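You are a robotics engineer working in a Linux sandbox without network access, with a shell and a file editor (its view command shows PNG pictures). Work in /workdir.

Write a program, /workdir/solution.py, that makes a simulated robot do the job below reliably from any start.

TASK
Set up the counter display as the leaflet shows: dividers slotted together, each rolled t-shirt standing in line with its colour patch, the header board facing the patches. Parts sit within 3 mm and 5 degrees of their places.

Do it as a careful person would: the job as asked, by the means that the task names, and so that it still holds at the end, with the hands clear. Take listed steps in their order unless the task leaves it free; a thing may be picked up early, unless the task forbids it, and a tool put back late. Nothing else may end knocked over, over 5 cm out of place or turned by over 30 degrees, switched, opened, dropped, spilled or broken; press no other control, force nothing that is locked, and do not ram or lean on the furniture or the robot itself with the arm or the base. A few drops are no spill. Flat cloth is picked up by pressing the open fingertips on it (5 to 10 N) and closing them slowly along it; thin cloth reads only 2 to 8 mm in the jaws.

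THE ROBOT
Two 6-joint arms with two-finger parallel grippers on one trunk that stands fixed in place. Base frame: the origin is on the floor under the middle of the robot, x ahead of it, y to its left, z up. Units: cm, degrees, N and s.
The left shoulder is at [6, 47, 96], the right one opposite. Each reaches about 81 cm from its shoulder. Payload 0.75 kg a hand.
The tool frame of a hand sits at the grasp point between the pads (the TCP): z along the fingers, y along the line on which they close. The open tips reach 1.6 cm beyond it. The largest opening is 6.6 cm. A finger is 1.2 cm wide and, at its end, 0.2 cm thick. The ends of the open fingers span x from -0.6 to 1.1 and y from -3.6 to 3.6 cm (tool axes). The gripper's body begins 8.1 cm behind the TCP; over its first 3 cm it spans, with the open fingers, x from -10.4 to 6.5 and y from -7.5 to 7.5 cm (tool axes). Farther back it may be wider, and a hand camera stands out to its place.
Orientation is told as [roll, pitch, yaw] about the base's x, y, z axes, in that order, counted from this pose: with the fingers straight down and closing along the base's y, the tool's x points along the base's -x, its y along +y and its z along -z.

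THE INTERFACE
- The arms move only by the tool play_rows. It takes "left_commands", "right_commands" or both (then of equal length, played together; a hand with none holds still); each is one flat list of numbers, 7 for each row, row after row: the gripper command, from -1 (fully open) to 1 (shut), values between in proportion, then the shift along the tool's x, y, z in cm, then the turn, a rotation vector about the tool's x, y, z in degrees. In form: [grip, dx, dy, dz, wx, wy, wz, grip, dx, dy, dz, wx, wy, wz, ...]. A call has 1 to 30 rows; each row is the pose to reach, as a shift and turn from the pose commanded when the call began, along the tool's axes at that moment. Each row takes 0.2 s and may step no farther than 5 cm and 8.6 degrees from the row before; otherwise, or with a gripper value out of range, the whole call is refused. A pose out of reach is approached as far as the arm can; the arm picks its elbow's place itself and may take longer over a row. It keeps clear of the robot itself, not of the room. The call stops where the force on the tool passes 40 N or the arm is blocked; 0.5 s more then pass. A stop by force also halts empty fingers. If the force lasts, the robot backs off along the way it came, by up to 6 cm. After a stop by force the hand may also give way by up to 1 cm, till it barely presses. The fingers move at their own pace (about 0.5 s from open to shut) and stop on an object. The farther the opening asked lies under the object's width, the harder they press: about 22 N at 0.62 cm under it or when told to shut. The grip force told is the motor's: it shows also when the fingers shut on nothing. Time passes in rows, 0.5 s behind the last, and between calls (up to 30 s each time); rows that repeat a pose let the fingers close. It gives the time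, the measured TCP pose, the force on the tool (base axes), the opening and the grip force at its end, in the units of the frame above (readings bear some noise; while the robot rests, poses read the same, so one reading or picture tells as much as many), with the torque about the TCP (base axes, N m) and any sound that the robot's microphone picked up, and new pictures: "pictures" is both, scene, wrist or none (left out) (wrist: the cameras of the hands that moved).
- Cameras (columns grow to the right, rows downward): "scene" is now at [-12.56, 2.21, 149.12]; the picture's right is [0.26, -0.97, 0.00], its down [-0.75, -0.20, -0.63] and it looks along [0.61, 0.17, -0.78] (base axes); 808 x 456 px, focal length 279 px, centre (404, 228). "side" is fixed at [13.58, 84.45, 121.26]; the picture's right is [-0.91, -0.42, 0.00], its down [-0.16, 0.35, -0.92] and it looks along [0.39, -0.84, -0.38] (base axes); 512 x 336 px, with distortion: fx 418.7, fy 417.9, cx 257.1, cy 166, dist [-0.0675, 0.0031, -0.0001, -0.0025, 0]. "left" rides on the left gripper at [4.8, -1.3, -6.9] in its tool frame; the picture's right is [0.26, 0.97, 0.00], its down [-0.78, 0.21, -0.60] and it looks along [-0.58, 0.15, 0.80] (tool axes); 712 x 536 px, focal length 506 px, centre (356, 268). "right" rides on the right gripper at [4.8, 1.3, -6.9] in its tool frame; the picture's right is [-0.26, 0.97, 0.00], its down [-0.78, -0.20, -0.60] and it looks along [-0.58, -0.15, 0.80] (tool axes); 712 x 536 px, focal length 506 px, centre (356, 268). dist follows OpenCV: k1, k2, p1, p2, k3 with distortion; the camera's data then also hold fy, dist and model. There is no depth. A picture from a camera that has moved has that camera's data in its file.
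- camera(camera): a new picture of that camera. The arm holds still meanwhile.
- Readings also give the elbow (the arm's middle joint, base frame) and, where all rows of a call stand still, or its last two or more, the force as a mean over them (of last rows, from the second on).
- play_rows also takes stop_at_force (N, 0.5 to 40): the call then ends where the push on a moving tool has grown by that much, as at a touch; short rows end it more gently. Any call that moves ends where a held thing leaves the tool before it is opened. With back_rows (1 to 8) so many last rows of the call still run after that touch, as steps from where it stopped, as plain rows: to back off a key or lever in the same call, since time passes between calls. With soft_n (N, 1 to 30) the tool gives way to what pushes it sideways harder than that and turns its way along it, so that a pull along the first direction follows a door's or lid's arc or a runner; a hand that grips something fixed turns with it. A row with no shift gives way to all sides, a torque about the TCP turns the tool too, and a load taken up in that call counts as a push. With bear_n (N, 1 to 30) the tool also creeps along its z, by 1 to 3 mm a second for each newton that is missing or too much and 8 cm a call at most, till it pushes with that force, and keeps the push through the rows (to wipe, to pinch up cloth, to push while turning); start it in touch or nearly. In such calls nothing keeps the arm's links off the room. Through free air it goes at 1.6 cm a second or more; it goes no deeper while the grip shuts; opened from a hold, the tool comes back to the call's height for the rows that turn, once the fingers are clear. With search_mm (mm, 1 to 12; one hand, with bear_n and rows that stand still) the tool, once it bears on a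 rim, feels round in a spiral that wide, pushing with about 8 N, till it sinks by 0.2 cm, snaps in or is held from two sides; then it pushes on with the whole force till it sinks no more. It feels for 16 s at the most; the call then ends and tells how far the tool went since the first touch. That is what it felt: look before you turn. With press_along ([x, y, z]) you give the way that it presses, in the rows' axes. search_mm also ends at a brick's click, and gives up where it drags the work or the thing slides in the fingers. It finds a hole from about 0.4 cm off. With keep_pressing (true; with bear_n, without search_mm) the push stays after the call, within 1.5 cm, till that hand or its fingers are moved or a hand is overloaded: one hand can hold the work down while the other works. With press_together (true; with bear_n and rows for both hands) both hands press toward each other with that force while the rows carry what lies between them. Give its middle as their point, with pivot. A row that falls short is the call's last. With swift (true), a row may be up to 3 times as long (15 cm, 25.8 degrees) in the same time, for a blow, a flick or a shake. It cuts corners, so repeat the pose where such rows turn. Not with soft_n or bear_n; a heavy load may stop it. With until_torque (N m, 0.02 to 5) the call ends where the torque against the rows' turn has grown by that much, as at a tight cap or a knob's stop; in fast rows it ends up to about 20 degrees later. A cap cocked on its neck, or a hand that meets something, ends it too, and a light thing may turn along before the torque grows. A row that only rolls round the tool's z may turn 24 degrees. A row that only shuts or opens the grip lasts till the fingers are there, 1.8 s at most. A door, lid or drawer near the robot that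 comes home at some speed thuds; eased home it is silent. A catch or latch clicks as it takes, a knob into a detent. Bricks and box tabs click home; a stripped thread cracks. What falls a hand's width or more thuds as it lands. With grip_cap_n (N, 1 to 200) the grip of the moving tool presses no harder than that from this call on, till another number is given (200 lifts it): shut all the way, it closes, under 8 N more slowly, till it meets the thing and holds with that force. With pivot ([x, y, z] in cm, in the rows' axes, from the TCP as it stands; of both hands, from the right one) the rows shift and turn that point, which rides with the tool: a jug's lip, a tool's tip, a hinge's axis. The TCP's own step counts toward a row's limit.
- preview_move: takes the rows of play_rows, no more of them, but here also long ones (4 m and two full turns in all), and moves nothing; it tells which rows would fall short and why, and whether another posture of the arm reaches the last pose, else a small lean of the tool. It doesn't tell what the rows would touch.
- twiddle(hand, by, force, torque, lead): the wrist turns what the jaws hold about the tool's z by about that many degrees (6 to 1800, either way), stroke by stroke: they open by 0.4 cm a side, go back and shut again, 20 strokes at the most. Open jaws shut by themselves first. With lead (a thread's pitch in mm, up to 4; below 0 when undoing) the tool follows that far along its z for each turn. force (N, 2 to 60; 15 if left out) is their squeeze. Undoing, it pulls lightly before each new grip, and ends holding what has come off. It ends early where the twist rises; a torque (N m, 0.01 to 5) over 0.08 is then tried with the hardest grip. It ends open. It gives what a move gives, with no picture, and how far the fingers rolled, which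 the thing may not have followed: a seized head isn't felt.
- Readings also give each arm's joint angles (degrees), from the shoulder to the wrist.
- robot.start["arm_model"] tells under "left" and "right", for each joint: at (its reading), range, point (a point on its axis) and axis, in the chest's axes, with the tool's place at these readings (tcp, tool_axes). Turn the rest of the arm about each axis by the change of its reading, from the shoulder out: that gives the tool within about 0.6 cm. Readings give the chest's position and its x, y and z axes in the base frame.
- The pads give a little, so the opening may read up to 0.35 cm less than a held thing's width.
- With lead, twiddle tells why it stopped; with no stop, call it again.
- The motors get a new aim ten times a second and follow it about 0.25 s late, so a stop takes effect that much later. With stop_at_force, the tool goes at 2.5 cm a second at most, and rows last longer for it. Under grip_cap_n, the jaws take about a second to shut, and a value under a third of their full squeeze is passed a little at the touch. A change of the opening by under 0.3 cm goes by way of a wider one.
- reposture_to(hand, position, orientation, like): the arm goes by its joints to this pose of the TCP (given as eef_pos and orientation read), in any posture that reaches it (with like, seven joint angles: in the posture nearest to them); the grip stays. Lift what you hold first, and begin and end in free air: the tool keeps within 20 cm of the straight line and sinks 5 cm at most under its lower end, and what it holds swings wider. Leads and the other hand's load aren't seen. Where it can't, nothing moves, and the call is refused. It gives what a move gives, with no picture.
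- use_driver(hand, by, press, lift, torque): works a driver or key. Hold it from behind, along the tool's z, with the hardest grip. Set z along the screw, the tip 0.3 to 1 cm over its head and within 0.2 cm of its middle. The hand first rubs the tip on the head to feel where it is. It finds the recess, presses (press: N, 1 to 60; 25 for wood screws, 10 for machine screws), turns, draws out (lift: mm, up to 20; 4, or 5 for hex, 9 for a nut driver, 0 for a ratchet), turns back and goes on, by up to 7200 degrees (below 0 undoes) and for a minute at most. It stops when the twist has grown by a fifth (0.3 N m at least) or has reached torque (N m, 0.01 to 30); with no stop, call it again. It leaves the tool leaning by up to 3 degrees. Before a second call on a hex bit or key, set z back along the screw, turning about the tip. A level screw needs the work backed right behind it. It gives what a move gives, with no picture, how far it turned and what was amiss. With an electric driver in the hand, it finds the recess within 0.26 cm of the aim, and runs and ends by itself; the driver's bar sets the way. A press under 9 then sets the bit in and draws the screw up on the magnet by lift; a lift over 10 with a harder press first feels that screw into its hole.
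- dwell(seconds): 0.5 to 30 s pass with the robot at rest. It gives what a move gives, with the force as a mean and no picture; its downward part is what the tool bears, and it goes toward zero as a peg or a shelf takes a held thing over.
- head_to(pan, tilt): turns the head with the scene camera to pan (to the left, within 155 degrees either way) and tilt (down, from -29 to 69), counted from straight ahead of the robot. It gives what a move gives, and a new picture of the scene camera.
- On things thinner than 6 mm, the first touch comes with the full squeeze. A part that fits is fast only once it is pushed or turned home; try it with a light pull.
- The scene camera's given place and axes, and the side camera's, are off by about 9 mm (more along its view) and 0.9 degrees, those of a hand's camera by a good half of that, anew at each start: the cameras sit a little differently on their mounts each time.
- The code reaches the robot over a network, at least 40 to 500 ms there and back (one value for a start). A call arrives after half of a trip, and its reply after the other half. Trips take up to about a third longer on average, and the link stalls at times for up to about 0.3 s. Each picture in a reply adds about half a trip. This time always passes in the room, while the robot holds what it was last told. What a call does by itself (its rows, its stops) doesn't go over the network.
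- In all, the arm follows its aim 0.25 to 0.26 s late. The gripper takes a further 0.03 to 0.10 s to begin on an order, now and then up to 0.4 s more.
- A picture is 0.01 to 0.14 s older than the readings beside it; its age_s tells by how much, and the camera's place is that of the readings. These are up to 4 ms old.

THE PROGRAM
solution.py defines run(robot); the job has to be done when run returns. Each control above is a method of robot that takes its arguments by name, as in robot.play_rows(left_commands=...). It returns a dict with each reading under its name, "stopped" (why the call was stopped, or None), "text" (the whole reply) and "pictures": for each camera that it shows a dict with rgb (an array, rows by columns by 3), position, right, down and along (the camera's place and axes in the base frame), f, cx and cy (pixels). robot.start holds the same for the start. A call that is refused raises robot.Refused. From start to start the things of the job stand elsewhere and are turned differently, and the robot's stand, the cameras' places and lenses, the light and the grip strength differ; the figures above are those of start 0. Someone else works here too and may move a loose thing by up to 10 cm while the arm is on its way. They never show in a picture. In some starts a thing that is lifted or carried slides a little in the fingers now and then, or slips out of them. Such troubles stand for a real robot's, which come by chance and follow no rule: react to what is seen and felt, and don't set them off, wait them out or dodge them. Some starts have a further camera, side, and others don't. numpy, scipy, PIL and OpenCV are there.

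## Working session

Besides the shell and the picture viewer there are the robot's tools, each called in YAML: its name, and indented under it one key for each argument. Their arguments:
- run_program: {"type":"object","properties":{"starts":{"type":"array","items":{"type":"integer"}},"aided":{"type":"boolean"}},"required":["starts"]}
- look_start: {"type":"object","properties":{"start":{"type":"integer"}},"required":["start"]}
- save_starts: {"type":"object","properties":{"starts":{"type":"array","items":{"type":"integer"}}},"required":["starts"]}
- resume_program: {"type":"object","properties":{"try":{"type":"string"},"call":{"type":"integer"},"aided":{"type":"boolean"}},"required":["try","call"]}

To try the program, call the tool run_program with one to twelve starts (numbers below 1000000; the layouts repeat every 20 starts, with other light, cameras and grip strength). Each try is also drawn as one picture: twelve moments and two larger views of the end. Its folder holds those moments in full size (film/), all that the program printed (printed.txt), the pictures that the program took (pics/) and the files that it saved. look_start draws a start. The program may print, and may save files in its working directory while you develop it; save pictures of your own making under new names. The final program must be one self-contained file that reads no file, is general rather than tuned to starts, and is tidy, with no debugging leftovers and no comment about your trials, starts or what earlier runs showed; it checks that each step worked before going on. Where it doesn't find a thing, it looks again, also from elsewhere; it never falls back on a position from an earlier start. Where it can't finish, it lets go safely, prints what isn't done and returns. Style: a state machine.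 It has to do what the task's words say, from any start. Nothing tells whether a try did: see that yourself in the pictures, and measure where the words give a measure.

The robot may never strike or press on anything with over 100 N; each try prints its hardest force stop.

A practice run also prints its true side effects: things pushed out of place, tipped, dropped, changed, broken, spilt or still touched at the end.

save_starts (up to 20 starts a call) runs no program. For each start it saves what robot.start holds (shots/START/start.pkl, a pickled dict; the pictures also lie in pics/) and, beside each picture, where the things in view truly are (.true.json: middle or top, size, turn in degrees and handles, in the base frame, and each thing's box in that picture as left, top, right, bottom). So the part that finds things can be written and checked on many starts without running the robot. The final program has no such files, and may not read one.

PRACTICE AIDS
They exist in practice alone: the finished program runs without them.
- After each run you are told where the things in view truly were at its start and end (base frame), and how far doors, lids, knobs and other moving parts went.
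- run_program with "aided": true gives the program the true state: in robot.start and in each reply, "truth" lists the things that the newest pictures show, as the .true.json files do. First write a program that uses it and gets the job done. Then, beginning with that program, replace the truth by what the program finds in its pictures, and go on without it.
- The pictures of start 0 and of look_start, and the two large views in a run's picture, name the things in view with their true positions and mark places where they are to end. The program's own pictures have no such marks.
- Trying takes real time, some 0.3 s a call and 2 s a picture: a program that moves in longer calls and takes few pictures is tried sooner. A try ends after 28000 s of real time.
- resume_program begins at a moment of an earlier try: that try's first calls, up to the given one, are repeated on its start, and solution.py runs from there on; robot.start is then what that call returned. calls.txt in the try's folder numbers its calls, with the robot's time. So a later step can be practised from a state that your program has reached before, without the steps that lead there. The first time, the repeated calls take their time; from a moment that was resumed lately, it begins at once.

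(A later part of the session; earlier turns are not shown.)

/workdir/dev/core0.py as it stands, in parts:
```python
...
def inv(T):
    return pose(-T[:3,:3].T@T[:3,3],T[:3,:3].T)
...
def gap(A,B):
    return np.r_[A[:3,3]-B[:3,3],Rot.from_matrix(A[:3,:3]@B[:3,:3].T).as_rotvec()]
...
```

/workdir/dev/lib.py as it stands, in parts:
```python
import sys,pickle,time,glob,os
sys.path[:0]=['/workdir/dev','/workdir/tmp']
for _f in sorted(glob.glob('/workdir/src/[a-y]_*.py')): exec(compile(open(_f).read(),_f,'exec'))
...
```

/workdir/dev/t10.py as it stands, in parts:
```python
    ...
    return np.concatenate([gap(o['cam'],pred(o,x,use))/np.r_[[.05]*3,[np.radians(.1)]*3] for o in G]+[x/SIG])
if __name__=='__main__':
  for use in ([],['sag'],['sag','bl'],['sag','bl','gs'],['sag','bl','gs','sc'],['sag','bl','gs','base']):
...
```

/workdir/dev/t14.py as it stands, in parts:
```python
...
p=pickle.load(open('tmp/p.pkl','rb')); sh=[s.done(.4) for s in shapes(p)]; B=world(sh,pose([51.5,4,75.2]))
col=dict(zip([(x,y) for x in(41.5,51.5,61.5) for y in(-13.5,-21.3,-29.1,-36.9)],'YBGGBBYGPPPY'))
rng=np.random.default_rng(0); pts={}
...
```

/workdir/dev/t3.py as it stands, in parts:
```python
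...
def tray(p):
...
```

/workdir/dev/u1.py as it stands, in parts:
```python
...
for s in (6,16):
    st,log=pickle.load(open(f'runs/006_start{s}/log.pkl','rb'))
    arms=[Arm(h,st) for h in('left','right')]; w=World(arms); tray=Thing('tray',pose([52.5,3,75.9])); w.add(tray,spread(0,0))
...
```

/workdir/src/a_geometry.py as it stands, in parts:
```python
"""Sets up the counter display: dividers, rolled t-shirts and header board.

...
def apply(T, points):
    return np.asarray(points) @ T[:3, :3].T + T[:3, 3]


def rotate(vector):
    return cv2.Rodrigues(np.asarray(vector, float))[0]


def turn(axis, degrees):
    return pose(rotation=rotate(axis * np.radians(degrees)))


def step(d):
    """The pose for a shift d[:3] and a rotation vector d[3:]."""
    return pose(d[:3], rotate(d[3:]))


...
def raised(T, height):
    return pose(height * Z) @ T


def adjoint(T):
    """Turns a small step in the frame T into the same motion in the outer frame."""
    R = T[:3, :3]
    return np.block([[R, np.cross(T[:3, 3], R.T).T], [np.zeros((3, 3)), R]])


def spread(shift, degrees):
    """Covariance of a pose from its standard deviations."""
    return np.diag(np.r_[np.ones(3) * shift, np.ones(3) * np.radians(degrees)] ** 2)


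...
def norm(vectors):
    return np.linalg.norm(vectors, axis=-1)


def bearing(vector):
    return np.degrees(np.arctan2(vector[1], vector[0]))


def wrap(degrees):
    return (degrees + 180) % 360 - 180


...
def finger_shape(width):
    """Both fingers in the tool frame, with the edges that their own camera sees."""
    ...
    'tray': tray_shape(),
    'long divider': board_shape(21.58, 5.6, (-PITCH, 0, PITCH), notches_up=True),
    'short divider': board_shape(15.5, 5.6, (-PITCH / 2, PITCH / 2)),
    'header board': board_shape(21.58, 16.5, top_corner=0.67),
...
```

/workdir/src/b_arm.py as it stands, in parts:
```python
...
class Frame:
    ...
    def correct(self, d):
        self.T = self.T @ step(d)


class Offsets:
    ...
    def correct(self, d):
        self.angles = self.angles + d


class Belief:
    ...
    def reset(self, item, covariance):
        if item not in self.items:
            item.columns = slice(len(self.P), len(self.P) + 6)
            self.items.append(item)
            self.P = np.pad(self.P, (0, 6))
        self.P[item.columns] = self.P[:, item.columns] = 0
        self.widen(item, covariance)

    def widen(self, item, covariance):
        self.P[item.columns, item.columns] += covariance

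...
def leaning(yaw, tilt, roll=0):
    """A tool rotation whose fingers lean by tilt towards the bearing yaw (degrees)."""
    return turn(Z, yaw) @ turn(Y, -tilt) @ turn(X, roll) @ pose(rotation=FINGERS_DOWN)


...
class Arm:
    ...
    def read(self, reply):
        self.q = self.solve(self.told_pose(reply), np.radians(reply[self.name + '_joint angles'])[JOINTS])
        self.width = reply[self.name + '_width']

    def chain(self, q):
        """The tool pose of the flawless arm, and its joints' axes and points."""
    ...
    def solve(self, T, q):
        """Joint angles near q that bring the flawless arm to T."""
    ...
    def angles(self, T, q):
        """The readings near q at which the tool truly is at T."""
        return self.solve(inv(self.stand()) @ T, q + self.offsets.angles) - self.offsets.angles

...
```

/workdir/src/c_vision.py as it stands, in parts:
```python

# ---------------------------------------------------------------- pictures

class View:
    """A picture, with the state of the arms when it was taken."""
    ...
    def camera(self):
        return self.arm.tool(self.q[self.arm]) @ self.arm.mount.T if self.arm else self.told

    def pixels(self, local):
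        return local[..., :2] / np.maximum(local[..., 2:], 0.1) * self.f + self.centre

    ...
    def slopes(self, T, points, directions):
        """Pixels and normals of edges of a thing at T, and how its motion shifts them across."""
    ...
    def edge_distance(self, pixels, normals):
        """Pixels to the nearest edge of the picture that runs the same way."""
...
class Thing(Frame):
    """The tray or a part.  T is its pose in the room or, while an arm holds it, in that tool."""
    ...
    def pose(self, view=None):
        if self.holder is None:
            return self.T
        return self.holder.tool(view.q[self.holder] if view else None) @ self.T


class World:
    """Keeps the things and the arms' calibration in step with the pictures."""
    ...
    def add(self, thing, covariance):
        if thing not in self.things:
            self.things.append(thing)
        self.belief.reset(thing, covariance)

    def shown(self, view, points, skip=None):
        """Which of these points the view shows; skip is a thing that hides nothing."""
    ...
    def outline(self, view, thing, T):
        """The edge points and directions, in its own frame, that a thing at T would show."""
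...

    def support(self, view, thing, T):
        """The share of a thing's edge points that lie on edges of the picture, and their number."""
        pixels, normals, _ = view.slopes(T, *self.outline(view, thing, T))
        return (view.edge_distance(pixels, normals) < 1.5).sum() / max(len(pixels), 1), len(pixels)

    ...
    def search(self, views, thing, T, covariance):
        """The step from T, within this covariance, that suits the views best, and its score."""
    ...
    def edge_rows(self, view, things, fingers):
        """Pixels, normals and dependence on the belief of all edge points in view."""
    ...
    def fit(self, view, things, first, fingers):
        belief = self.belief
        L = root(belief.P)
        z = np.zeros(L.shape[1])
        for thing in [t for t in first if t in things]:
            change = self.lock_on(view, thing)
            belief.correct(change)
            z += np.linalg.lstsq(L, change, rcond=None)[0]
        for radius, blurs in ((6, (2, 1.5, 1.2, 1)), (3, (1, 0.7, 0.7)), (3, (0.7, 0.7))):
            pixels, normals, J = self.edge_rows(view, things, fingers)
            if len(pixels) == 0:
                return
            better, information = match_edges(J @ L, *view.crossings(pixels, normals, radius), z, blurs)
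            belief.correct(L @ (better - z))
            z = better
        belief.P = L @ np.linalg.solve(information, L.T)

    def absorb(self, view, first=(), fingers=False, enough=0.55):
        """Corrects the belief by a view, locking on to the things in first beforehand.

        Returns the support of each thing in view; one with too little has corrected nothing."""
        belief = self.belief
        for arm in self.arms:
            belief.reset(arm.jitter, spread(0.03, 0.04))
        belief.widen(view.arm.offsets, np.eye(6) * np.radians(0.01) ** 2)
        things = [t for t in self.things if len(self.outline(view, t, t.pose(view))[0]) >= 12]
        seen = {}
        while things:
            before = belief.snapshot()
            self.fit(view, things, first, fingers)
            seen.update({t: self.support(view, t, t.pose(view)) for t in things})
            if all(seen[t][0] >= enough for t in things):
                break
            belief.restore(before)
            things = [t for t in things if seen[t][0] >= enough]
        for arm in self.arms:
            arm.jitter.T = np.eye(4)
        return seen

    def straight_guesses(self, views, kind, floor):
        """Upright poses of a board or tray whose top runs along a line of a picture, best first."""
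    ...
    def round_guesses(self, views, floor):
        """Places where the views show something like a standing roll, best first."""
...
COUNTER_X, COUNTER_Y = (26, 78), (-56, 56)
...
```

```bash
cd /workdir && cat > src/d_motion.py <<'EOF'


# ---------------------------------------------------------------- moving the arms

REACH = 59.8
SAG = np.radians([[0, 0, 0, 0], [-0.0098, 0, -0.0207, 0.0203], [0, -0.0133, -0.0038, -0.0459],
                  [0, 0, -0.0682, -0.0256], [0, 0, -0.0457, -0.0273], [0, 0, 0, 0]])
FRICTION = np.radians([0.294, 0, 0.385, 0.109, 0.082, 0.33])
FRICTION_PER_LEVER = np.radians([0, 0.015, 0, 0, 0, 0])


class Stopped(Exception):
    """The robot ended a move early."""


def between(A, B, share):
    """A tool pose on the way from A to B; the wrist goes straight and so stays in reach."""
    start, end = A @ pose(WRIST), B @ pose(WRIST)
    d = share * gap(end, start)
    return pose(start[:3, 3] + d[:3], rotate(d[3:]) @ start[:3, :3]) @ pose(-WRIST)


def way_length(A, B):
    """In cm, with a turn counted by how far it swings the hand."""
    d = gap(B, A)
    return max(norm(d[:3]), 33 * norm(d[3:]))


class Driver:
    """Moves one arm to true poses, leading its soft joints by their sag and friction."""

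    def __init__(self, robot, arm, arms):
        self.robot, self.arm, self.arms = robot, arm, arms
        self.command, self.opening, self.bias = None, OPEN, np.zeros(6)

    def note(self, reply):
        for arm in self.arms:
            arm.read(reply)
        return reply

    def lead(self, q, heading):
        """The pose to command so that the joints stop at q when moving in the given directions."""
        tool, axes, points = self.arm.chain(q)
        hand = apply(tool, -12 * Z)
        levers = np.array([np.cross(Z, axes) @ p for p in (points[2], points[4], hand)]).T
        levers -= (np.cross(Z, axes) * points).sum(1)[:, None]
        levers = np.c_[-levers, np.cross(Z, axes) @ tool[:3, 0]]
        friction = FRICTION + FRICTION_PER_LEVER * np.abs(levers[:, 2])
        return self.arm.chain(q + (SAG * levers).sum(1) + friction * heading + self.bias)[0]

    def anchor(self, lift=0.0):
        """Commands an absolute pose where the tool is, since rows count from the last command."""
        arm = self.arm
        self.bias = np.zeros(6)
        T = self.lead(arm.solve(raised(arm.chain(arm.q)[0], lift), arm.q), 0)
        orientation = Rotation.from_matrix(T[:3, :3] @ FINGERS_DOWN).as_euler('xyz', degrees=True)
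        self.note(self.robot.reposture_to(hand=arm.name, position=T[:3, 3].tolist(), orientation=orientation.tolist(),
                                          like=np.insert(np.degrees(arm.q), 2, 0).tolist()))
        self.command = T

    def play(self, commands, picture=False):
        rows = []
        for T in commands:
            rows += [1 - 2 * self.opening / OPEN, *gap(inv(self.command) @ T, np.eye(4)) * np.repeat([1, 180 / np.pi], 3)]
        options = {self.arm.name + '_commands': [float(v) for v in rows], 'pictures': 'wrist' if picture else 'none'}
        reply = self.note(self.robot.play_rows(**options))
        self.command = commands[-1]
        if reply['stopped']:
            self.anchor()
            raise Stopped(reply['stopped'])
        return View(reply['pictures'][self.arm.name], self.arm, self.arms) if picture else None

    def look(self):
        return self.play([self.command], picture=True)

    def grip(self, opening):
        self.opening = float(np.clip(opening, 0, OPEN))
        self.play([self.command] * 3)

    def move(self, *goals, pace=2.3, picture=False):
        """Goes through the goals, easing in and out of each; pace is in cm a row."""
        arm, commands = self.arm, []
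        at, q, heading = arm.tool(), arm.q, np.zeros(6)
        for goal in goals:
            stages = int(way_length(at, goal) / pace / 23) + 1
            for end in [between(at, goal, (i + 1) / stages) for i in range(stages)]:
                leg, count = [], int(way_length(at, end) / pace) + 3
                for t in np.arange(1, count + 1) / count:
                    ahead = arm.angles(between(at, end, t * t * (3 - 2 * t)), q)
                    heading, q = np.clip(heading + (ahead - q) / np.radians(0.04), -1, 1), ahead
                    leg.append(self.lead(q, heading))
                if len(commands) + len(leg) > 26:
                    self.play(commands)
                    commands = []
                commands, at = commands + leg, end
        return self.play(commands + commands[-1:] * 3 + [self.lead(q, 0)], picture)

    def settle(self, goal, tolerance=0.1):
        """Takes out what a load or the joints' friction left of the way to a goal in free air."""
        arm = self.arm
        for _ in range(3):
            miss = gap(goal, arm.tool())
            if max(norm(miss[:3]), 15 * norm(miss[3:])) < tolerance:
                return
            self.bias = np.clip(self.bias + 0.8 * (arm.angles(goal, arm.q) - arm.q), -0.03, 0.03)
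            self.move(goal)
EOF
cat > src/e_plan.py <<'EOF'


# ---------------------------------------------------------------- planning

HOVER = 1.5
BACK = pose(-8 * Z)


class Place:
    """Where a part belongs, in the tray's frame."""

    def __init__(self, kind, x, y, yaw=0, column=None):
        self.kind, self.column = kind, column
        self.T = pose([x, y, TRAY_FLOOR]) @ turn(Z, yaw)
        self.tries = 0


def leaflet_order():
    places = [Place('long divider', GRID_X + s * PITCH / 2, 0) for s in (1, -1)]
    places += [Place('short divider', GRID_X, s * PITCH, 90) for s in (1, 0, -1)]
    places += [Place('t-shirt', GRID_X + s * PITCH, y, column=c) for c, y in enumerate(COLUMNS) for s in (1, 0, -1)]
    return places + [Place('header board', HEADER_X, 0)]


def alike_turns(kind):
    """The turns about its upright axis after which a part fits its place as before."""
    return {'t-shirt': range(0, 360, 10), 'header board': [0]}.get(kind, [0, 180])


def approach_width(kind):
    return OPEN if kind == 't-shirt' else 2.6


def release_width(kind):
    return 0.8 + (2 * ROLL_RADIUS if kind == 't-shirt' else BOARD)


def grips(kind):
    """Ways to pinch a part near its top, cheapest first: cost and tool pose in the part's frame."""
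    shape, pad = SHAPES[kind], pose([-0.3, 0, -1.1])
    if kind == 't-shirt':
        return [(tilt / 10, pose((shape.height - 1.9) * Z) @ leaning(0, tilt) @ pad) for tilt in range(0, 41, 4)]
    ways = []
    for side, tilt, along in product((1, -1), range(0, 66, 5), np.arange(-1, shape.length / 2 - 1.5, 0.5)):
        if kind != 'long divider' or abs(along - PITCH * round(along / PITCH)) > 0.9:
            grip = pose([0, side * along, shape.height - 1.6]) @ leaning(-90 * side, tilt) @ pad
            ways.append((tilt / 20 + (along / 3) ** 2 / 2, grip))
    return sorted(ways, key=lambda way: way[0])


def bounds(shape, T):
    corners = apply(T, shape.corners)
    return corners.min(0), corners.max(0)


def separation(a, A, b, B):
    """About how far shape a at A is from shape b at B; negative if they overlap."""
    M = inv(B) @ A
    return min(b.distance(apply(M, a.skin)).min(), a.distance(apply(inv(M), b.skin)).min())


class Move:
    """One arm takes a part at source with a grip and brings it to target."""

    def __init__(self, cost, arm, part, grip, source, target):
        self.cost, self.arm, self.part = cost, arm, part
        self.grip, self.source, self.target = grip, source, target


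class Planner:
    """Chooses grips and ways that are in reach and clear of the things in the world."""

    def __init__(self, world, tray):
        self.world, self.tray = world, tray

    def floor(self):
        return self.tray.T[2, 3]

    def resting(self, skip=None):
        return [(t.shape, t.T, *bounds(t.shape, t.T)) for t in self.world.things if t is not skip and not t.holder]

    def room(self, movers, obstacles, plenty=2.0):
        """The least distance, up to plenty, from the moving shapes to obstacles and counter."""
        for shape, T in movers:
            low, high = bounds(shape, T)
            plenty = min(plenty, low[2] - self.floor())
            for other, at, other_low, other_high in obstacles:
                if max((low - other_high).max(), (other_low - high).max()) < plenty:
                    plenty = min(plenty, separation(shape, T, other, at))
        return plenty

    def hand(self, arm, tool, width):
        return [(finger_shape(round(width, 1)), tool), (arm.body, tool)]

    def clear_lift(self, part, T):
        """How far a part at T has to rise to be above everything next to it."""
        low, high = bounds(part.shape, T)
        tops = [top[2] for _, _, foot, top in self.resting(part)
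                if max((low - top)[:2].max(), (foot - high)[:2].max()) < 2.0]
        return max(tops + [self.floor() + 1.2]) + HOVER - low[2]

    def stance(self, arm, part, poses, grip, width, lift, obstacles):
        """The cost of the best of these alike poses for holding a part with a grip, and that pose."""
        rated = []
        for T in poses:
            tool = T @ grip
            stretch = max(arm.stretch(tool), arm.stretch(raised(tool, lift)))
            swing = wrap(bearing(np.cross(tool[:3, 1], Z)) - bearing(tool[:3, 3] - arm.shoulder))
            if stretch < REACH and abs(swing) < 100:
                rated.append(((max(stretch - 57, 0) / 2) ** 2 + (swing / 70) ** 2, T))
        best = (np.inf, None)
        for cost, T in sorted(rated, key=lambda r: r[0]):
            if cost >= best[0]:
                break
            tool = T @ grip
            room = self.room(self.hand(arm, tool, width) + self.hand(arm, tool @ pose(-3 * Z), width), obstacles, 1.0)
            cost += ((1 - room) / 0.4) ** 2
            if room > 0.1 and cost < best[0]:
                best = cost, T
        return best

    def best_move(self, arm, part, source, target):
        """The cheapest way for an arm to bring a part from source to target, or None."""
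        obstacles, best = self.resting(part), None
        turns = [turn(Z, angle) for angle in alike_turns(part.kind)]
        ends = [([T @ t for t in turns], width, self.clear_lift(part, T))
                for T, width in ((target, release_width(part.kind)), (source, approach_width(part.kind)))]
        for cost, grip in grips(part.kind):
            chosen = []
            for poses, width, lift in ends:
                if cost < (best.cost if best else np.inf):
                    extra, T = self.stance(arm, part, poses, grip, width, lift, obstacles)
                    cost += extra
                    chosen.append(T)
            if cost < (best.cost if best else np.inf) and separation(arm.body, grip, part.shape, np.eye(4)) > 0.3:
                best = Move(cost, arm, part, grip, chosen[1], chosen[0])
        return best

    def cheapest(self, parts, target):
        moves = [self.best_move(arm, part, part.T, target) for part in parts for arm in self.world.arms]
        return min(filter(None, moves), key=lambda move: move.cost, default=None)

    def relay_spot(self, part, ground):
        """A free place among where the things stood at first, as near to both shoulders as can be."""
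        obstacles = self.resting(part)
        spots = [pose([x, y, self.floor()]) for x, y in product(np.arange(*COUNTER_X, 0.5), np.arange(-20, 20))
                 if (ground @ [x, y, 1]).max() < 0.5]
        spots.sort(key=lambda T: max(norm(T[:2, 3] - arm.shoulder[:2]) for arm in self.world.arms))
        return next((T for T in spots if self.room([(part.shape, raised(T, 2.0))], obstacles) >= 1.9), None)

    def within_reach(self, arm, T):
        inward = (arm.shoulder - apply(T, WRIST)) * [1, 1, 0]
        while arm.stretch(T) > REACH:
            T = pose(0.2 * inward / norm(inward)) @ T
        return T

    def way(self, arm, goal, width, load=None):
        """Tool poses that lead up, across and down to a goal, over whatever stands between."""
        start, obstacles = arm.tool(), self.resting()
        for height in max(start[2, 3], goal[2, 3]) + np.arange(0, 15, 1.5):
            up, down = (self.within_reach(arm, raised(T, height - T[2, 3])) for T in (start, goal))
            tools = [between(up, down, t) for t in np.linspace(0, 1, int(way_length(up, down) / 1.5) + 2)]
            if all(self.room(self.hand(arm, T, width) + ([(load.shape, T @ load.T)] if load else []), obstacles, HOVER)
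                   > HOVER - 0.4 for T in tools):
                break
        return [T for T, end in ((up, start), (down, goal)) if way_length(T, end) > 0.3] + [goal]

    def viewpoint(self, arm, point, swing, tilt, roll, distance):
        """A tool pose, well above the things, whose camera has a point in the clear part of its picture."""
        R = leaning(bearing(point - arm.shoulder) + arm.side * swing, tilt, roll)
        sight = np.array([-0.47, 0.13 * arm.side, 0.87])
        T = pose(point) @ R @ pose(-arm.mount.T[:3, 3] - distance * sight)
        return self.within_reach(arm, raised(T, max(0, self.floor() + 22 - T[2, 3])))
EOF
cat > src/f_job.py <<'EOF'


# ---------------------------------------------------------------- the job

# Viewpoints: how far to the arm's own side of the tray it looks (cm), swing, tilt, roll, distance.
REST_VIEW = (0, 0, 25, 0, 43)
TRAY_VIEWS = [REST_VIEW, (0, -28, 2, 0, 30), (0, 25, 18, 10, 30), (10, -45, 20, -10, 36), (13, 15, -5, 0, 40)]
SUPPLY_VIEWS = [(28, -40, 5, 0, 36), (28, 5, -8, 0, 38), (28, 35, 12, 0, 36)]
WANTED = {'long divider': 2, 'short divider': 3, 'header board': 1, 't-shirt': 12}
STANDING = spread([0.3, 0.3, 0.05], [0.5, 0.5, 1])
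STANDING_ROLL = spread([0.3, 0.3, 0.05], [0.3, 0.3, 0])


def hue(tint):
    return np.degrees(np.arctan2(tint[1], tint[0]))


class Job:
    """Each state is a method that does one step and returns the next state, or None at the end."""

    def __init__(self, robot):
        self.robot = robot
        self.arms = [Arm(name, robot.start) for name in ('left', 'right')]
        self.drivers = {arm: Driver(robot, arm, self.arms) for arm in self.arms}
        self.world = World(self.arms)
        self.tray = Thing('tray', np.eye(4))
        self.planner = Planner(self.world, self.tray)
        self.places = leaflet_order()
        self.white, self.patch_hues, self.ground = {}, None, None
        self.place = self.move = self.driver = self.part = None

    def run(self):
        state = self.find_tray
        while state:
            state = state()

    # ---- helpers

    def viewpoint(self, arm, aside, *view):
        return self.planner.viewpoint(arm, self.tray.T[:3, 3] + [0, arm.side * aside, 6], *view)

    def travel(self, arm, goal, picture=False):
        driver = self.drivers[arm]
        load = next((t for t in self.world.things if t.holder is arm), None)
        return driver.move(*self.planner.way(arm, goal, max(arm.width, driver.opening), load), picture=picture)

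    def rest(self, arm):
        goal = self.viewpoint(arm, *REST_VIEW)
        if way_length(arm.tool(), goal) > 3:
            self.travel(arm, goal)
        if self.drivers[arm].opening < OPEN:
            self.drivers[arm].grip(OPEN)

    def other(self, arm):
        return next(a for a in self.arms if a is not arm)

    def tint(self, views, points, skip=None):
        """The median colour of these points in the views, against each camera's white."""
        tints = [view.tints(points[self.world.shown(view, points, skip)]) - self.white.get(view.arm, 0) for view in views]
        tints = np.vstack(tints)
        return np.median(tints, axis=0) if len(tints) else np.zeros(2)

    def label_points(self, ys, half_width):
        grid = product(ys, np.linspace(-half_width, half_width, 3), (-0.4, 0, 0.4))
        return apply(self.tray.T, [(-TRAY_X - 0.05, y + dy, np.mean(PATCH_Z) + dz) for y, dy, dz in grid])

    def column_of(self, views, roll):
        """The column whose patch has this roll's colour; None if it has none of them."""
        top = apply(roll.pose(), np.vstack([roll.shape.ring[::4] * r for r in (0.7, 1.4)]) + (ROLL_HEIGHT + 0.05) * Z)
        tint = self.tint(views, top, roll)
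        misses = np.abs(wrap(self.patch_hues - hue(tint)))
        return int(misses.argmin()) if norm(tint) > 0.08 and misses.min() < 35 else None

    def misfit(self, part, target):
        """How far (cm) and by how many degrees a part is from a pose."""
        T, middle = part.pose(), part.shape.height / 2 * Z
        turns = [np.eye(4)] if part.kind == 't-shirt' else [turn(Z, a) for a in alike_turns(part.kind)]
        if part.kind == 't-shirt':
            angle = np.arccos(min(abs(T[:3, 2] @ target[:3, 2]), 1))
        else:
            angle = min(norm(gap(T, target @ t)[3:]) for t in turns)
        return norm(apply(T, middle) - apply(target, middle)), np.degrees(angle)

    def fits(self, part, place):
        if part.kind != place.kind or part.column != place.column:
            return False
        distance, angle = self.misfit(part, self.tray.T @ place.T)
        return distance < 0.25 and angle < 3.5

    def missing(self, kind):
        return WANTED[kind] - sum(t.kind == kind for t in self.world.things)

    def detect(self, views):
        """Adds the missing parts that these views show standing on the counter."""
        world, floor, found = self.world, self.planner.floor(), []
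        for kind in [k for k in WANTED if self.missing(k)]:
            if kind == 't-shirt':
                guesses, doubt = world.round_guesses(views, floor)[:40], STANDING_ROLL
            else:
                guesses, doubt = world.straight_guesses(views, kind, floor)[:40], STANDING
            tried = []
            for T in guesses:
                if all(norm(T[:2, 3] - t[:2, 3]) > 0.7 for t in tried):
                    tried.append(T)
                    part = Thing(kind, T)
                    d, score = world.search(views, part, T, doubt)
                    part.correct(d)
                    found.append((score, part, doubt))
        for score, part, doubt in sorted(found, key=lambda f: -f[0]):
            room = self.planner.room([(part.shape, raised(part.T, 0.5))], self.planner.resting())
            if not self.missing(part.kind) or room < 0:
                continue
            shares, counts = np.transpose([world.support(view, part, part.T) for view in views])
            if part.kind == 't-shirt':
                part.column = self.column_of(views, part)
            trace('found', part.kind, part.T[:3, 3], bearing(part.T[:3, 0]), score, shares, counts, part.column)
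            if shares @ counts > 0.5 * counts.sum() > 15 and (part.kind != 't-shirt' or part.column is not None):
                world.add(part, doubt)

    # ---- states

    def find_tray(self):
        world, found = self.world, []
        for driver in self.drivers.values():
            driver.anchor()
        for pan in (0, 25, -25):
            view = View(self.robot.head_to(pan=pan, tilt=50)['pictures']['scene'], None, self.arms)
            for floor in (70, 76, 82):
                for T in world.straight_guesses([view], 'tray', floor)[:2]:
                    d, score = world.search([view], self.tray, T, spread([2, 0.8, 2.5], [0, 0, 2]))
                    if world.support(view, self.tray, T @ step(d))[0] > 0.65:
                        found.append((score, T @ step(d)))
            if found:
                self.tray.T = max(found, key=lambda f: f[0])[1]
                world.add(self.tray, spread(2, [0, 0, 1.5]))
                return self.survey
        return None

    def survey(self):
        world, views = self.world, []
        for arm in self.arms:
            self.rest(arm)
        for arm in self.arms:
            for spec in TRAY_VIEWS + SUPPLY_VIEWS:
                views.append(self.travel(arm, self.viewpoint(arm, *spec), picture=True))
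                world.absorb(views[-1], [self.tray], enough=0.68)
            self.rest(arm)
        self.views = views
        for arm in self.arms:
            own = [view for view in views if view.arm is arm]
            self.white[arm] = self.tint(own, self.label_points(PITCH * np.arange(-1, 2), 0.3))
        self.patch_hues = np.array([hue(self.tint(views, self.label_points([y], 1.3))) for y in COLUMNS])
        for arm in self.arms:
            self.detect([view for view in views if view.arm is arm][-4:])
        world.belief.reset(self.tray, spread(0, 0))
        for arm in self.arms:
            arm.doubt(world.belief)
        for view in views:
            world.fit(view, world.in_view(view), (), False)
        for view in views:
            world.absorb(view, fingers=True)
        self.ground = ConvexHull(np.vstack([apply(t.T, t.shape.corners)[:, :2] for t in world.things])).equations
        return self.choose

    def choose(self):
        things = self.world.things
        empty = [place for place in self.places if not any(self.fits(t, place) for t in things)]
        if not empty:
            return self.finish
        place = self.place = empty[0]
        place.tries += 1
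        if place.tries > 5:
            return self.finish
        parts = [t for t in things if (t.kind, t.column) == (place.kind, place.column)
                 and not any(self.fits(t, p) for p in self.places)]
        target = self.tray.T @ place.T
        astray = [t for t in parts if self.misfit(t, target)[0] < 3]
        self.move = self.planner.cheapest(astray or parts, target)
        if not self.move and parts and place.kind == 't-shirt':
            self.move = self.planner.cheapest(parts, self.planner.relay_spot(parts[0], self.ground))
        if not self.move:
            return self.finish
        self.part, self.driver = self.move.part, self.drivers[self.move.arm]
        self.variant = inv(self.part.T) @ self.move.source
        return self.reach

    def reach(self):
        arm, part = self.move.arm, self.part
        self.rest(self.other(arm))
        self.driver.opening = approach_width(part.kind)
        view = self.travel(arm, self.move.source @ self.move.grip @ BACK, picture=True)
        self.world.belief.widen(part, 0.2 * (STANDING_ROLL if part.kind == 't-shirt' else STANDING))
        if self.world.absorb(view, [part]).get(part, (0, 0))[0] < 0.55:
            return self.finish
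        return self.grasp

    def grasp(self):
        arm, part, driver = self.move.arm, self.part, self.driver
        source = part.T @ self.variant
        goal = source @ self.move.grip
        lift = self.planner.clear_lift(part, source)
        driver.move(goal, pace=1.2)
        driver.settle(goal, 0.15)
        part.T, part.holder = inv(arm.tool()) @ source, arm
        driver.grip(0)
        part.T = pose(-Y * apply(part.T, inv(part.T)[:3, 3] * Z)[1]) @ part.T
        self.doubt_hold(spread([0.15, 0.05, 0.2], [0.7, 2, 0.7]))
        driver.move(raised(goal, lift), pace=1.2)
        return self.carry

    def doubt_hold(self, covariance):
        part = self.part
        into_part = adjoint(inv(part.T) @ pose([0.3, 0, 1.1]))
        covariance = into_part @ covariance @ into_part.T
        if part.kind == 't-shirt':
            covariance[5] = covariance[:, 5] = 0
        self.world.belief.reset(part, covariance)

    def over_target(self, height):
        return raised(self.move.target, height) @ inv(self.part.T)

    def carry(self):
        self.hover = self.planner.clear_lift(self.part, self.move.target)
        self.travel(self.move.arm, self.over_target(self.hover))
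        return self.align

    def align(self):
        arm, part, world = self.move.arm, self.part, self.world
        self.driver.settle(self.over_target(self.hover), 0.2)
        seen = [world.absorb(self.drivers[a].look(), [part]).get(part, (0, 0)) for a in (self.other(arm), arm)]
        if seen[0][0] < 0.55:
            return self.finish
        return self.insert

    def insert(self):
        driver, arm = self.driver, self.move.arm
        entry = TRAY_HEIGHT - TRAY_FLOOR if self.move.target[2, 3] > self.planner.floor() + 0.3 else 0
        driver.move(self.over_target(entry + 0.8), pace=0.8)
        driver.settle(self.over_target(entry + 0.8))
        for height in np.linspace(entry + 0.8, -0.05, int(entry / 1.6) + 2)[1:]:
            goal = self.over_target(height)
            driver.move(goal, pace=0.5)
            trace('down', height, gap(arm.tool(), goal))
            if gap(arm.tool(), goal)[2] > 0.5:
                driver.move(self.over_target(self.hover), pace=1)
                self.place.tries += 1
                self.doubt_hold(spread([0.3, 0.05, 0.3], [0.7, 4, 0.7]))
                return self.align if self.place.tries < 5 else self.finish
        return self.release

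    def release(self):
        arm, part, driver = self.move.arm, self.part, self.driver
        part.T, part.holder = part.pose(), None
        self.world.belief.reset(part, spread(0.15, [1, 1, 0 if part.kind == 't-shirt' else 1]))
        driver.grip(release_width(part.kind))
        driver.bias = np.zeros(6)
        driver.move(arm.tool() @ pose(-3.5 * Z), pace=0.8)
        driver.opening = approach_width(part.kind)
        view = driver.move(arm.tool() @ pose(-5.5 * Z), picture=True)
        seen = [self.world.absorb(v, [part]).get(part, (0, 0)) for v in (view, self.drivers[self.other(arm)].look())]
        trace('placed', part.kind, seen, self.misfit(part, self.move.target), gap(part.T, self.move.target))
        return self.choose

    def finish(self):
        return None


def run(robot):
    Job(robot).run()
EOF
python - <<'EOF'
s=open('/workdir/src/c_vision.py').read()
s=s.replace('''        things = [t for t in self.things if len(self.outline(view, t, t.pose(view))[0]) >= 12]
        seen = {}
''','''        things, seen = self.in_view(view), {}
''')
s=s.replace('''    def support(self''','''    def in_view(self, view):
        return [t for t in self.things if len(self.outline(view, t, t.pose(view))[0]) >= 12]

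    def support(self''')
s=s.replace('''            pixels, normals, J = self.edge_rows(view, things, fingers)
            if len(pixels) == 0:''','''            pixels, normals, J = self.edge_rows(view, things, fingers) if things else [[]] * 3
            if len(pixels) == 0:''')
open('/workdir/src/c_vision.py','w').write(s)
EOF
cat > src/z_debug.py <<'EOF'


# ---- development only
import pickle as _pk, time as _tm, os as _os, traceback as _tb
_LOG = []
_OUT = []
_DIR = '.'
STOP_AFTER = None
def _fmt(a):
    if isinstance(a, (float, np.floating)): return '%.2f' % a
    if isinstance(a, (np.ndarray, list, tuple)): return '[' + ' '.join(_fmt(x) for x in a) + ']'
    return str(a)
def trace(*a):
    _OUT.append('%3d ' % len(_LOG) + ' '.join(_fmt(x) for x in a))
def _dg(d): return np.r_[d[:3], np.degrees(d[3:])]
def _name(t): return t.kind[:2] + ('' if t.column is None else str(t.column)) + ('*' if t.holder else '')
def draw(world, view, things=None, s=1, hands=False):
    im = cv2.resize(view.rgb[:, :, ::-1].copy(), None, fx=s, fy=s, interpolation=cv2.INTER_CUBIC)
    def dot(p, c): cv2.circle(im, tuple(np.round(((p + .5) * s - .5) * 16).astype(int)), 14, c, -1, cv2.LINE_AA, 4)
    for t in things or world.things:
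        T = t.pose(view); u, n, _ = view.slopes(T, *world.outline(view, t, T)); d = view.edge_distance(u, n)
        for p, k in zip(u, d): dot(p, (0, 255, 0) if k < 1.5 else (0, 0, 255))
    if hands:
        for a in world.arms:
            for sh in [finger_shape(view.widths[a])] + [a.body] * (a is not view.arm):
                l = apply(inv(view.camera()) @ a.tool(view.q[a]), sh.skin)
                for p in view.pixels(l[l[:, 2] > 1]):
                    if np.abs(p).max() < 2000: dot(p, (255, 255, 0))
    return cv2.rotate(im, cv2.ROTATE_180) if view.arm else im
_absorb = World.absorb
_vinit = View.__init__
def _vi(self, *a): _vinit(self, *a); self.call = len(_LOG)
View.__init__ = _vi
def _abs(self, view, first=(), **k):
    t0 = _tm.process_time(); c0 = view.camera(); p0 = [t.T for t in first]
    seen = _absorb(self, view, first, **k)
    trace(' look', view.call, view.arm.name[0], 'cam %.2f' % norm(gap(view.camera(), c0)[:3]), ' '.join('%s:%.2f/%d' % (_name(t), *seen[t]) for t in seen if t in first or seen[t][0] < .62 or t.kind == 'tray'),
          *[_dg(gap(t.T, p)) for t, p in zip(first, p0) if t.kind != 'tray'], '%.1fs' % (_tm.process_time() - t0))
    _os.makedirs(_DIR + '/ov', exist_ok=True)
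    cv2.imwrite(_DIR + '/ov/%03d.jpg' % view.call, draw(self, view, hands=True), [1, 88])
    return seen
World.absorb = _abs
class _Rec:
    def __init__(s, r): s.r = r; s.start = r.start; s.Refused = r.Refused
    def __getattr__(s, n):
        def f(**k):
            rep = getattr(s.r, n)(**k)
            _LOG.append((n, k, {**rep, 'pictures': {c: {a: b for a, b in p.items() if a != 'rgb'} for c, p in (rep.get('pictures') or {}).items()}}))
            if rep.get('stopped'): trace('STOPPED', rep['stopped'])
            return rep
        return f
def _wrap(name):
    f = getattr(Job, name)
    def g(self, *a, **k):
        nx = f(self, *a, **k)
        if name == 'choose' and self.move:
            m = self.move; tl = [T @ m.grip for T in (m.source, m.target)]
            trace('== plan', m.arm.name, _name(m.part), m.source[:3, 3], '->', m.target[:3, 3], 'cost', m.cost, 'tilt %.0f' % np.degrees(np.arccos(-m.grip[2, 2])), 'grip', m.grip[:3, 3], 'yaw', [bearing(np.cross(T[:3, 1], Z)) for T in tl], 'str', [m.arm.stretch(T) for T in tl])
        elif name not in ('reach', 'align', 'release'):
            trace(name, '->', getattr(nx, '__name__', None), 't=%.0f' % _LOG[-1][2].get('time_s', 0), *(['w', self.move.arm.width, 'bias', np.degrees(self.driver.bias)] if self.move else []))
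        if STOP_AFTER and STOP_AFTER(self, name): return None
        return nx
    g.__name__ = name
    setattr(Job, name, g)
for _n in STATES: _wrap(_n)
def run(robot):
    global JOB
    rec = _Rec(robot); job = JOB = Job(rec)
    try: job.run()
    except Exception: trace(_tb.format_exc()); print(_tb.format_exc()[-600:])
    for t in job.world.things: trace('end', _name(t), t.pose()[:3, 3], bearing(t.pose()[:3, 0]))
    if _DIR == '.': _pk.dump((robot.start, _LOG), open('log.pkl', 'wb'))
    open(_DIR + '/trace.txt', 'w').write('\n'.join(_OUT) + '\n')
    print('calls', len(_LOG), 'done', sum(any(job.fits(t, p) for t in job.world.things) for p in job.places), 'cpu %.0f' % _tm.process_time())
EOF
cat > build.sh <<'EOF'
#!/bin/bash
# build.sh [extra python line]
cd /workdir
{ cat src/[a-y]_*.py; echo; echo "STATES = [n for n in 'find_tray survey choose reach grasp carry align insert release finish search recover inspect set_down right_up nudge'.split() if hasattr(Job, n)]"; cat src/z_debug.py; echo "$1"; } > ${OUT:-solution.py}
python -m py_compile ${OUT:-solution.py}
EOF
chmod +x build.sh
cat > dev/replay.py <<'EOF'
import sys,pickle,os,cv2,subprocess,numpy as np
sys.path[:0]=['/workdir/tmp']
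np.set_printoptions(precision=2,suppress=True,linewidth=220)
class End(BaseException): pass
class Fake:
    class Refused(Exception): pass
    def __init__(s,d,upto=None): s.d=d; s.start,s.log=pickle.load(open(d+'/log.pkl','rb')); s.i=0; s.upto=upto or len(s.log)
    def reply(s,i):
        r=dict(s.log[i-1][2]); r['pictures']={c:{**p,'rgb':cv2.imread(f'{s.d}/pics/{i:03d}_{c}.png')[:,:,::-1]} for c,p in r['pictures'].items()}; return r
    def __getattr__(s,n):
        def f(**k):
            if s.i>=s.upto: raise End()
            s.i+=1; o=s.log[s.i-1]
            if o[0]!=n or set(o[1])!=set(k) or o[1].get('pictures')!=k.get('pictures'): print('diverged at',s.i,n,list(k),o[0],list(o[1])); raise End()
            return s.reply(s.i)
        return f
def load(extra='',src=None):
    g={'__name__':'sol'}
    if src is None:
        src='/workdir/tmp/sol_%d.py'%os.getpid(); subprocess.run(['/workdir/build.sh',extra],env={**os.environ,'OUT':src}); txt=open(src).read(); os.remove(src)
        open('/workdir/tmp/sol_last.py','w').write(txt); src='/workdir/tmp/sol_last.py'
    else: txt=open(src).read()
    exec(compile(txt,src,'exec'),g); g['_DIR']='/workdir/tmp/rp'; os.makedirs(g['_DIR'],exist_ok=True); return g
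def replay(d,upto=None,extra='',src=None):
    g=load(extra,src); f=Fake(d,upto)
    try: g['run'](f)
    except End: pass
    return g,f
if __name__=='__main__':
    g,f=replay(sys.argv[1],int(sys.argv[2]) if len(sys.argv)>2 else None); print('\n'.join(g['_OUT']))
EOF
cat > dev/u3.py <<'EOF'
from replay import *
globals().update(load())
st=pickle.load(open('shots/0/start.pkl','rb'))
class R: start=st
j=Job(R); w=j.world; j.tray.T=pose([51.5,4,75.2]); w.add(j.tray,spread(0,0))
for k,x in (('short divider',38.5),('long divider',43.7),('short divider',48.9),('short divider',54.1),('long divider',59.3),('header board',64.5)): w.add(Thing(k,pose([x,33,75.2])),STANDING)
for (x,y),c in zip([(x,y) for x in(41.5,51.5,61.5) for y in(-13.5,-21.3,-29.1,-36.9)],'YBGGBBYGPPPY'):
    t=Thing('t-shirt',pose([x,y,75.2])); t.column='PYGB'.index(c); w.add(t,STANDING_ROLL)
j.ground=ConvexHull(np.vstack([apply(t.T,t.shape.corners)[:,:2] for t in w.things])).equations
for a in j.arms:
    for sp in TRAY_VIEWS+SUPPLY_VIEWS: T=j.viewpoint(a,*sp); print(a.name,T[:3,3],round(a.stretch(T),1),np.degrees(a.angles(T,a.q)).round())
    d=j.drivers[a]; print('sag',gap(d.lead(a.q,0),a.tool()))
for i in range(30):
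    t0=_tm.time(); nx=j.choose(); 
    if nx.__name__!='reach': break
    j.part.T=j.move.target; print(_OUT[-1],'%.1fs'%(_tm.time()-t0), np.degrees(j.move.arm.angles(j.move.target@j.move.grip,j.move.arm.q)).round())
print(j.place.kind,j.place.T[:3,3])
EOF
python dev/u3.py
```

```text
left [ 28.97  19.3  102.28] 36.9 [ 52. -15. 116.  -5.  54.  11.]
left [ 45.78  12.63 100.02] 57.2 [ 40.  35.  50.   1.  94. -31.]
left [35.79  2.95 97.2 ] 54.6 [ 63.  32.  62. -20.  80.  49.]
left [ 49.2   33.73 100.16] 51.3 [  8.  21.  76.  22.  88. -77.]
left [ 39.28  16.88 110.18] 57.6 [ 41.  25.  47.   2. 113.  24.]
left [ 41.07  42.3  104.43] 44.5 [  5.  -3.  97.   4.  83. -53.]
left [ 41.56  30.53 108.89] 53.2 [ 24.  12.  69.   2. 107.  11.]
left [ 36.25  23.8  102.52] 44.3 [ 43.   0.  97. -11.  77.  61.]
sag [ 0.02 -0.01  0.93 -0.02 -0.02  0.  ]
right [ 30.38 -13.23 102.26] 41.3 [ 56.  -4. 105.  -4.  54.   9.]
right [ 44.49  -7.28 100.02] 59.8 [ 46.  46.  30.   1. 102. -31.]
right [38.12 -2.58 97.2 ] 51.8 [54. 25. 74. -1. 61. 30.]
right [ 42.94 -25.06  99.03] 42.4 [ 25.   3. 102.  15.  57. -67.]
right [ 37.83 -11.95 110.18] 59.7 [ 47.  34.  31.   2. 119.  23.]
right [ 42.77 -35.8  104.42] 46.9 [ 15.   3.  90.   4.  84. -52.]
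right [ 41.44 -24.11 108.89] 55.6 [ 32.  20.  58.   2. 110.  11.]
right [ 35.15 -18.24 102.51] 46.6 [ 50.   5.  91. -10.  78.  59.]
sag [-0.02 -0.04  0.97  0.02 -0.01 -0.  ]
  0 == plan left lo [43.70 33.00 75.20] -> [53.95 4.00 75.80] cost 3.35 tilt 35 grip [-0.00 1.39 5.07] yaw [-90.00 -90.00] str [37.72 56.64] 2.7s [ 32.  57.  53.  36.  56. -75.]
  0 == plan left lo [59.30 33.00 75.20] -> [48.65 4.00 75.80] cost 14.35 tilt 45 grip [-0.00 7.07 4.99] yaw [-90.00 -90.00] str [53.81 47.90] 1.8s [  27.   43.   87.   61.   46. -106.]
  0 == plan left sh [38.50 33.00 75.20] -> [51.30 9.30 75.80] cost 1.90 tilt 10 grip [0.00 0.10 5.14] yaw [-90.00 -0.00] str [34.43 56.56] 0.8s [42. 53. 53. -7. 66. 44.]
  0 == plan left sh [48.90 33.00 75.20] -> [51.30 4.00 75.80] cost 3.05 tilt 25 grip [-0.00 -0.81 5.12] yaw [-90.00 0.00] str [43.43 57.22] 1.6s [ 49.  57.  50. -22.  59.  58.]
  0 == plan left sh [54.10 33.00 75.20] -> [51.30 -1.30 75.80] cost 5.30 tilt 25 grip [-0.00 4.69 5.12] yaw [-90.00 0.00] str [48.17 58.09] 1.1s [ 56.  59.  44. -23.  64.  64.]
  0 == plan right t-0 [61.50 -29.10 75.20] -> [38.50 0.00 75.20] cost 0.76 tilt 4 grip [0.22 0.00 8.22] yaw [0.00 60.00] str [57.68 56.47] 0.5s [55. 50. 54.  0. 72. -5.]
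  0 == plan left t-0 [38.50 0.00 75.20] -> [56.60 11.95 75.80] cost 2.03 tilt 16 grip [-0.01 0.00 8.24] yaw [-60.00 -30.00] str [52.05 56.51] 0.2s [35. 50. 53. -2. 60.  6.]
  0 == plan right t-0 [61.50 -21.30 75.20] -> [38.50 0.00 75.20] cost 1.41 tilt 12 grip [0.06 0.00 8.24] yaw [30.00 60.00] str [57.52 53.54] 0.4s [55. 44. 67.  1. 57. -6.]
  0 == plan left t-0 [38.50 0.00 75.20] -> [51.30 11.95 75.80] cost 0.93 tilt 8 grip [0.14 0.00 8.23] yaw [-50.00 -30.00] str [54.98 55.21] 0.1s [38. 47. 60. -1. 66.  8.]
  0 == plan right t-0 [61.50 -13.50 75.20] -> [46.00 11.95 75.80] cost 6.61 tilt 40 grip [-0.48 0.00 8.14] yaw [70.00 50.00] str [55.16 58.10] 0.1s [57. 59. 44. -8. 37. 12.]
  0 == plan left t-1 [41.50 -13.50 75.20] -> [56.60 6.65 75.80] cost 5.84 tilt 36 grip [-0.40 0.00 8.17] yaw [-60.00 -80.00] str [58.08 56.32] 0.3s [ 30.  53.  54.  34.  53. -66.]
  0 == plan right t-1 [61.50 -36.90 75.20] -> [51.30 6.65 75.80] cost 5.08 tilt 40 grip [-0.48 0.00 8.14] yaw [40.00 50.00] str [45.39 56.99] 0.4s [50. 56. 51.  0. 33. -0.]
  0 == plan right t-1 [51.50 -29.10 75.20] -> [46.00 6.65 75.80] cost 4.14 tilt 32 grip [-0.33 0.00 8.19] yaw [0.00 40.00] str [39.18 56.58] 0.3s [ 56.  53.  53. -12.  44.  22.]
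  0 == plan right t-2 [41.50 -36.90 75.20] -> [56.60 1.35 75.80] cost 4.66 tilt 40 grip [-0.48 0.00 8.14] yaw [20.00 40.00] str [23.78 56.80] 0.3s [45. 55. 52. -5. 33.  8.]
  0 == plan right t-2 [51.50 -36.90 75.20] -> [51.30 1.35 75.80] cost 3.49 tilt 32 grip [-0.33 0.00 8.19] yaw [10.00 50.00] str [35.96 55.58] 0.3s [46. 51. 58.  3. 40. -6.]
  0 == plan right t-2 [41.50 -29.10 75.20] -> [46.00 1.35 75.80] cost 2.68 tilt 24 grip [-0.17 0.00 8.23] yaw [30.00 50.00] str [31.99 54.82] 0.2s [50. 47. 62. -0. 47.  1.]
  0 == plan right t-3 [51.50 -21.30 75.20] -> [56.60 -3.95 75.80] cost 3.73 tilt 32 grip [-0.33 0.00 8.19] yaw [30.00 40.00] str [41.57 55.74] 0.2s [40. 51. 57. -0. 40.  1.]
  0 == plan right t-3 [51.50 -13.50 75.20] -> [51.30 -3.95 75.80] cost 2.77 tilt 24 grip [-0.17 0.00 8.23] yaw [40.00 50.00] str [48.56 54.62] 0.2s [ 43.  47.  62.   4.  47. -10.]
  0 == plan right t-3 [41.50 -21.30 75.20] -> [46.00 -3.95 75.80] cost 2.77 tilt 20 grip [-0.09 0.00 8.24] yaw [40.00 50.00] str [37.45 52.30] 0.1s [47. 41. 72.  2. 47. -4.]
  0 == plan left he [64.50 33.00 75.20] -> [59.31 4.00 75.80] cost 8.08 tilt 65 grip [-0.00 3.87 15.64] yaw [-90.00 -90.00] str [59.14 57.42] 0.1s [ 22.  57.  48.  69.  65. -95.]
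header board [7.81 0.   0.6 ]
```

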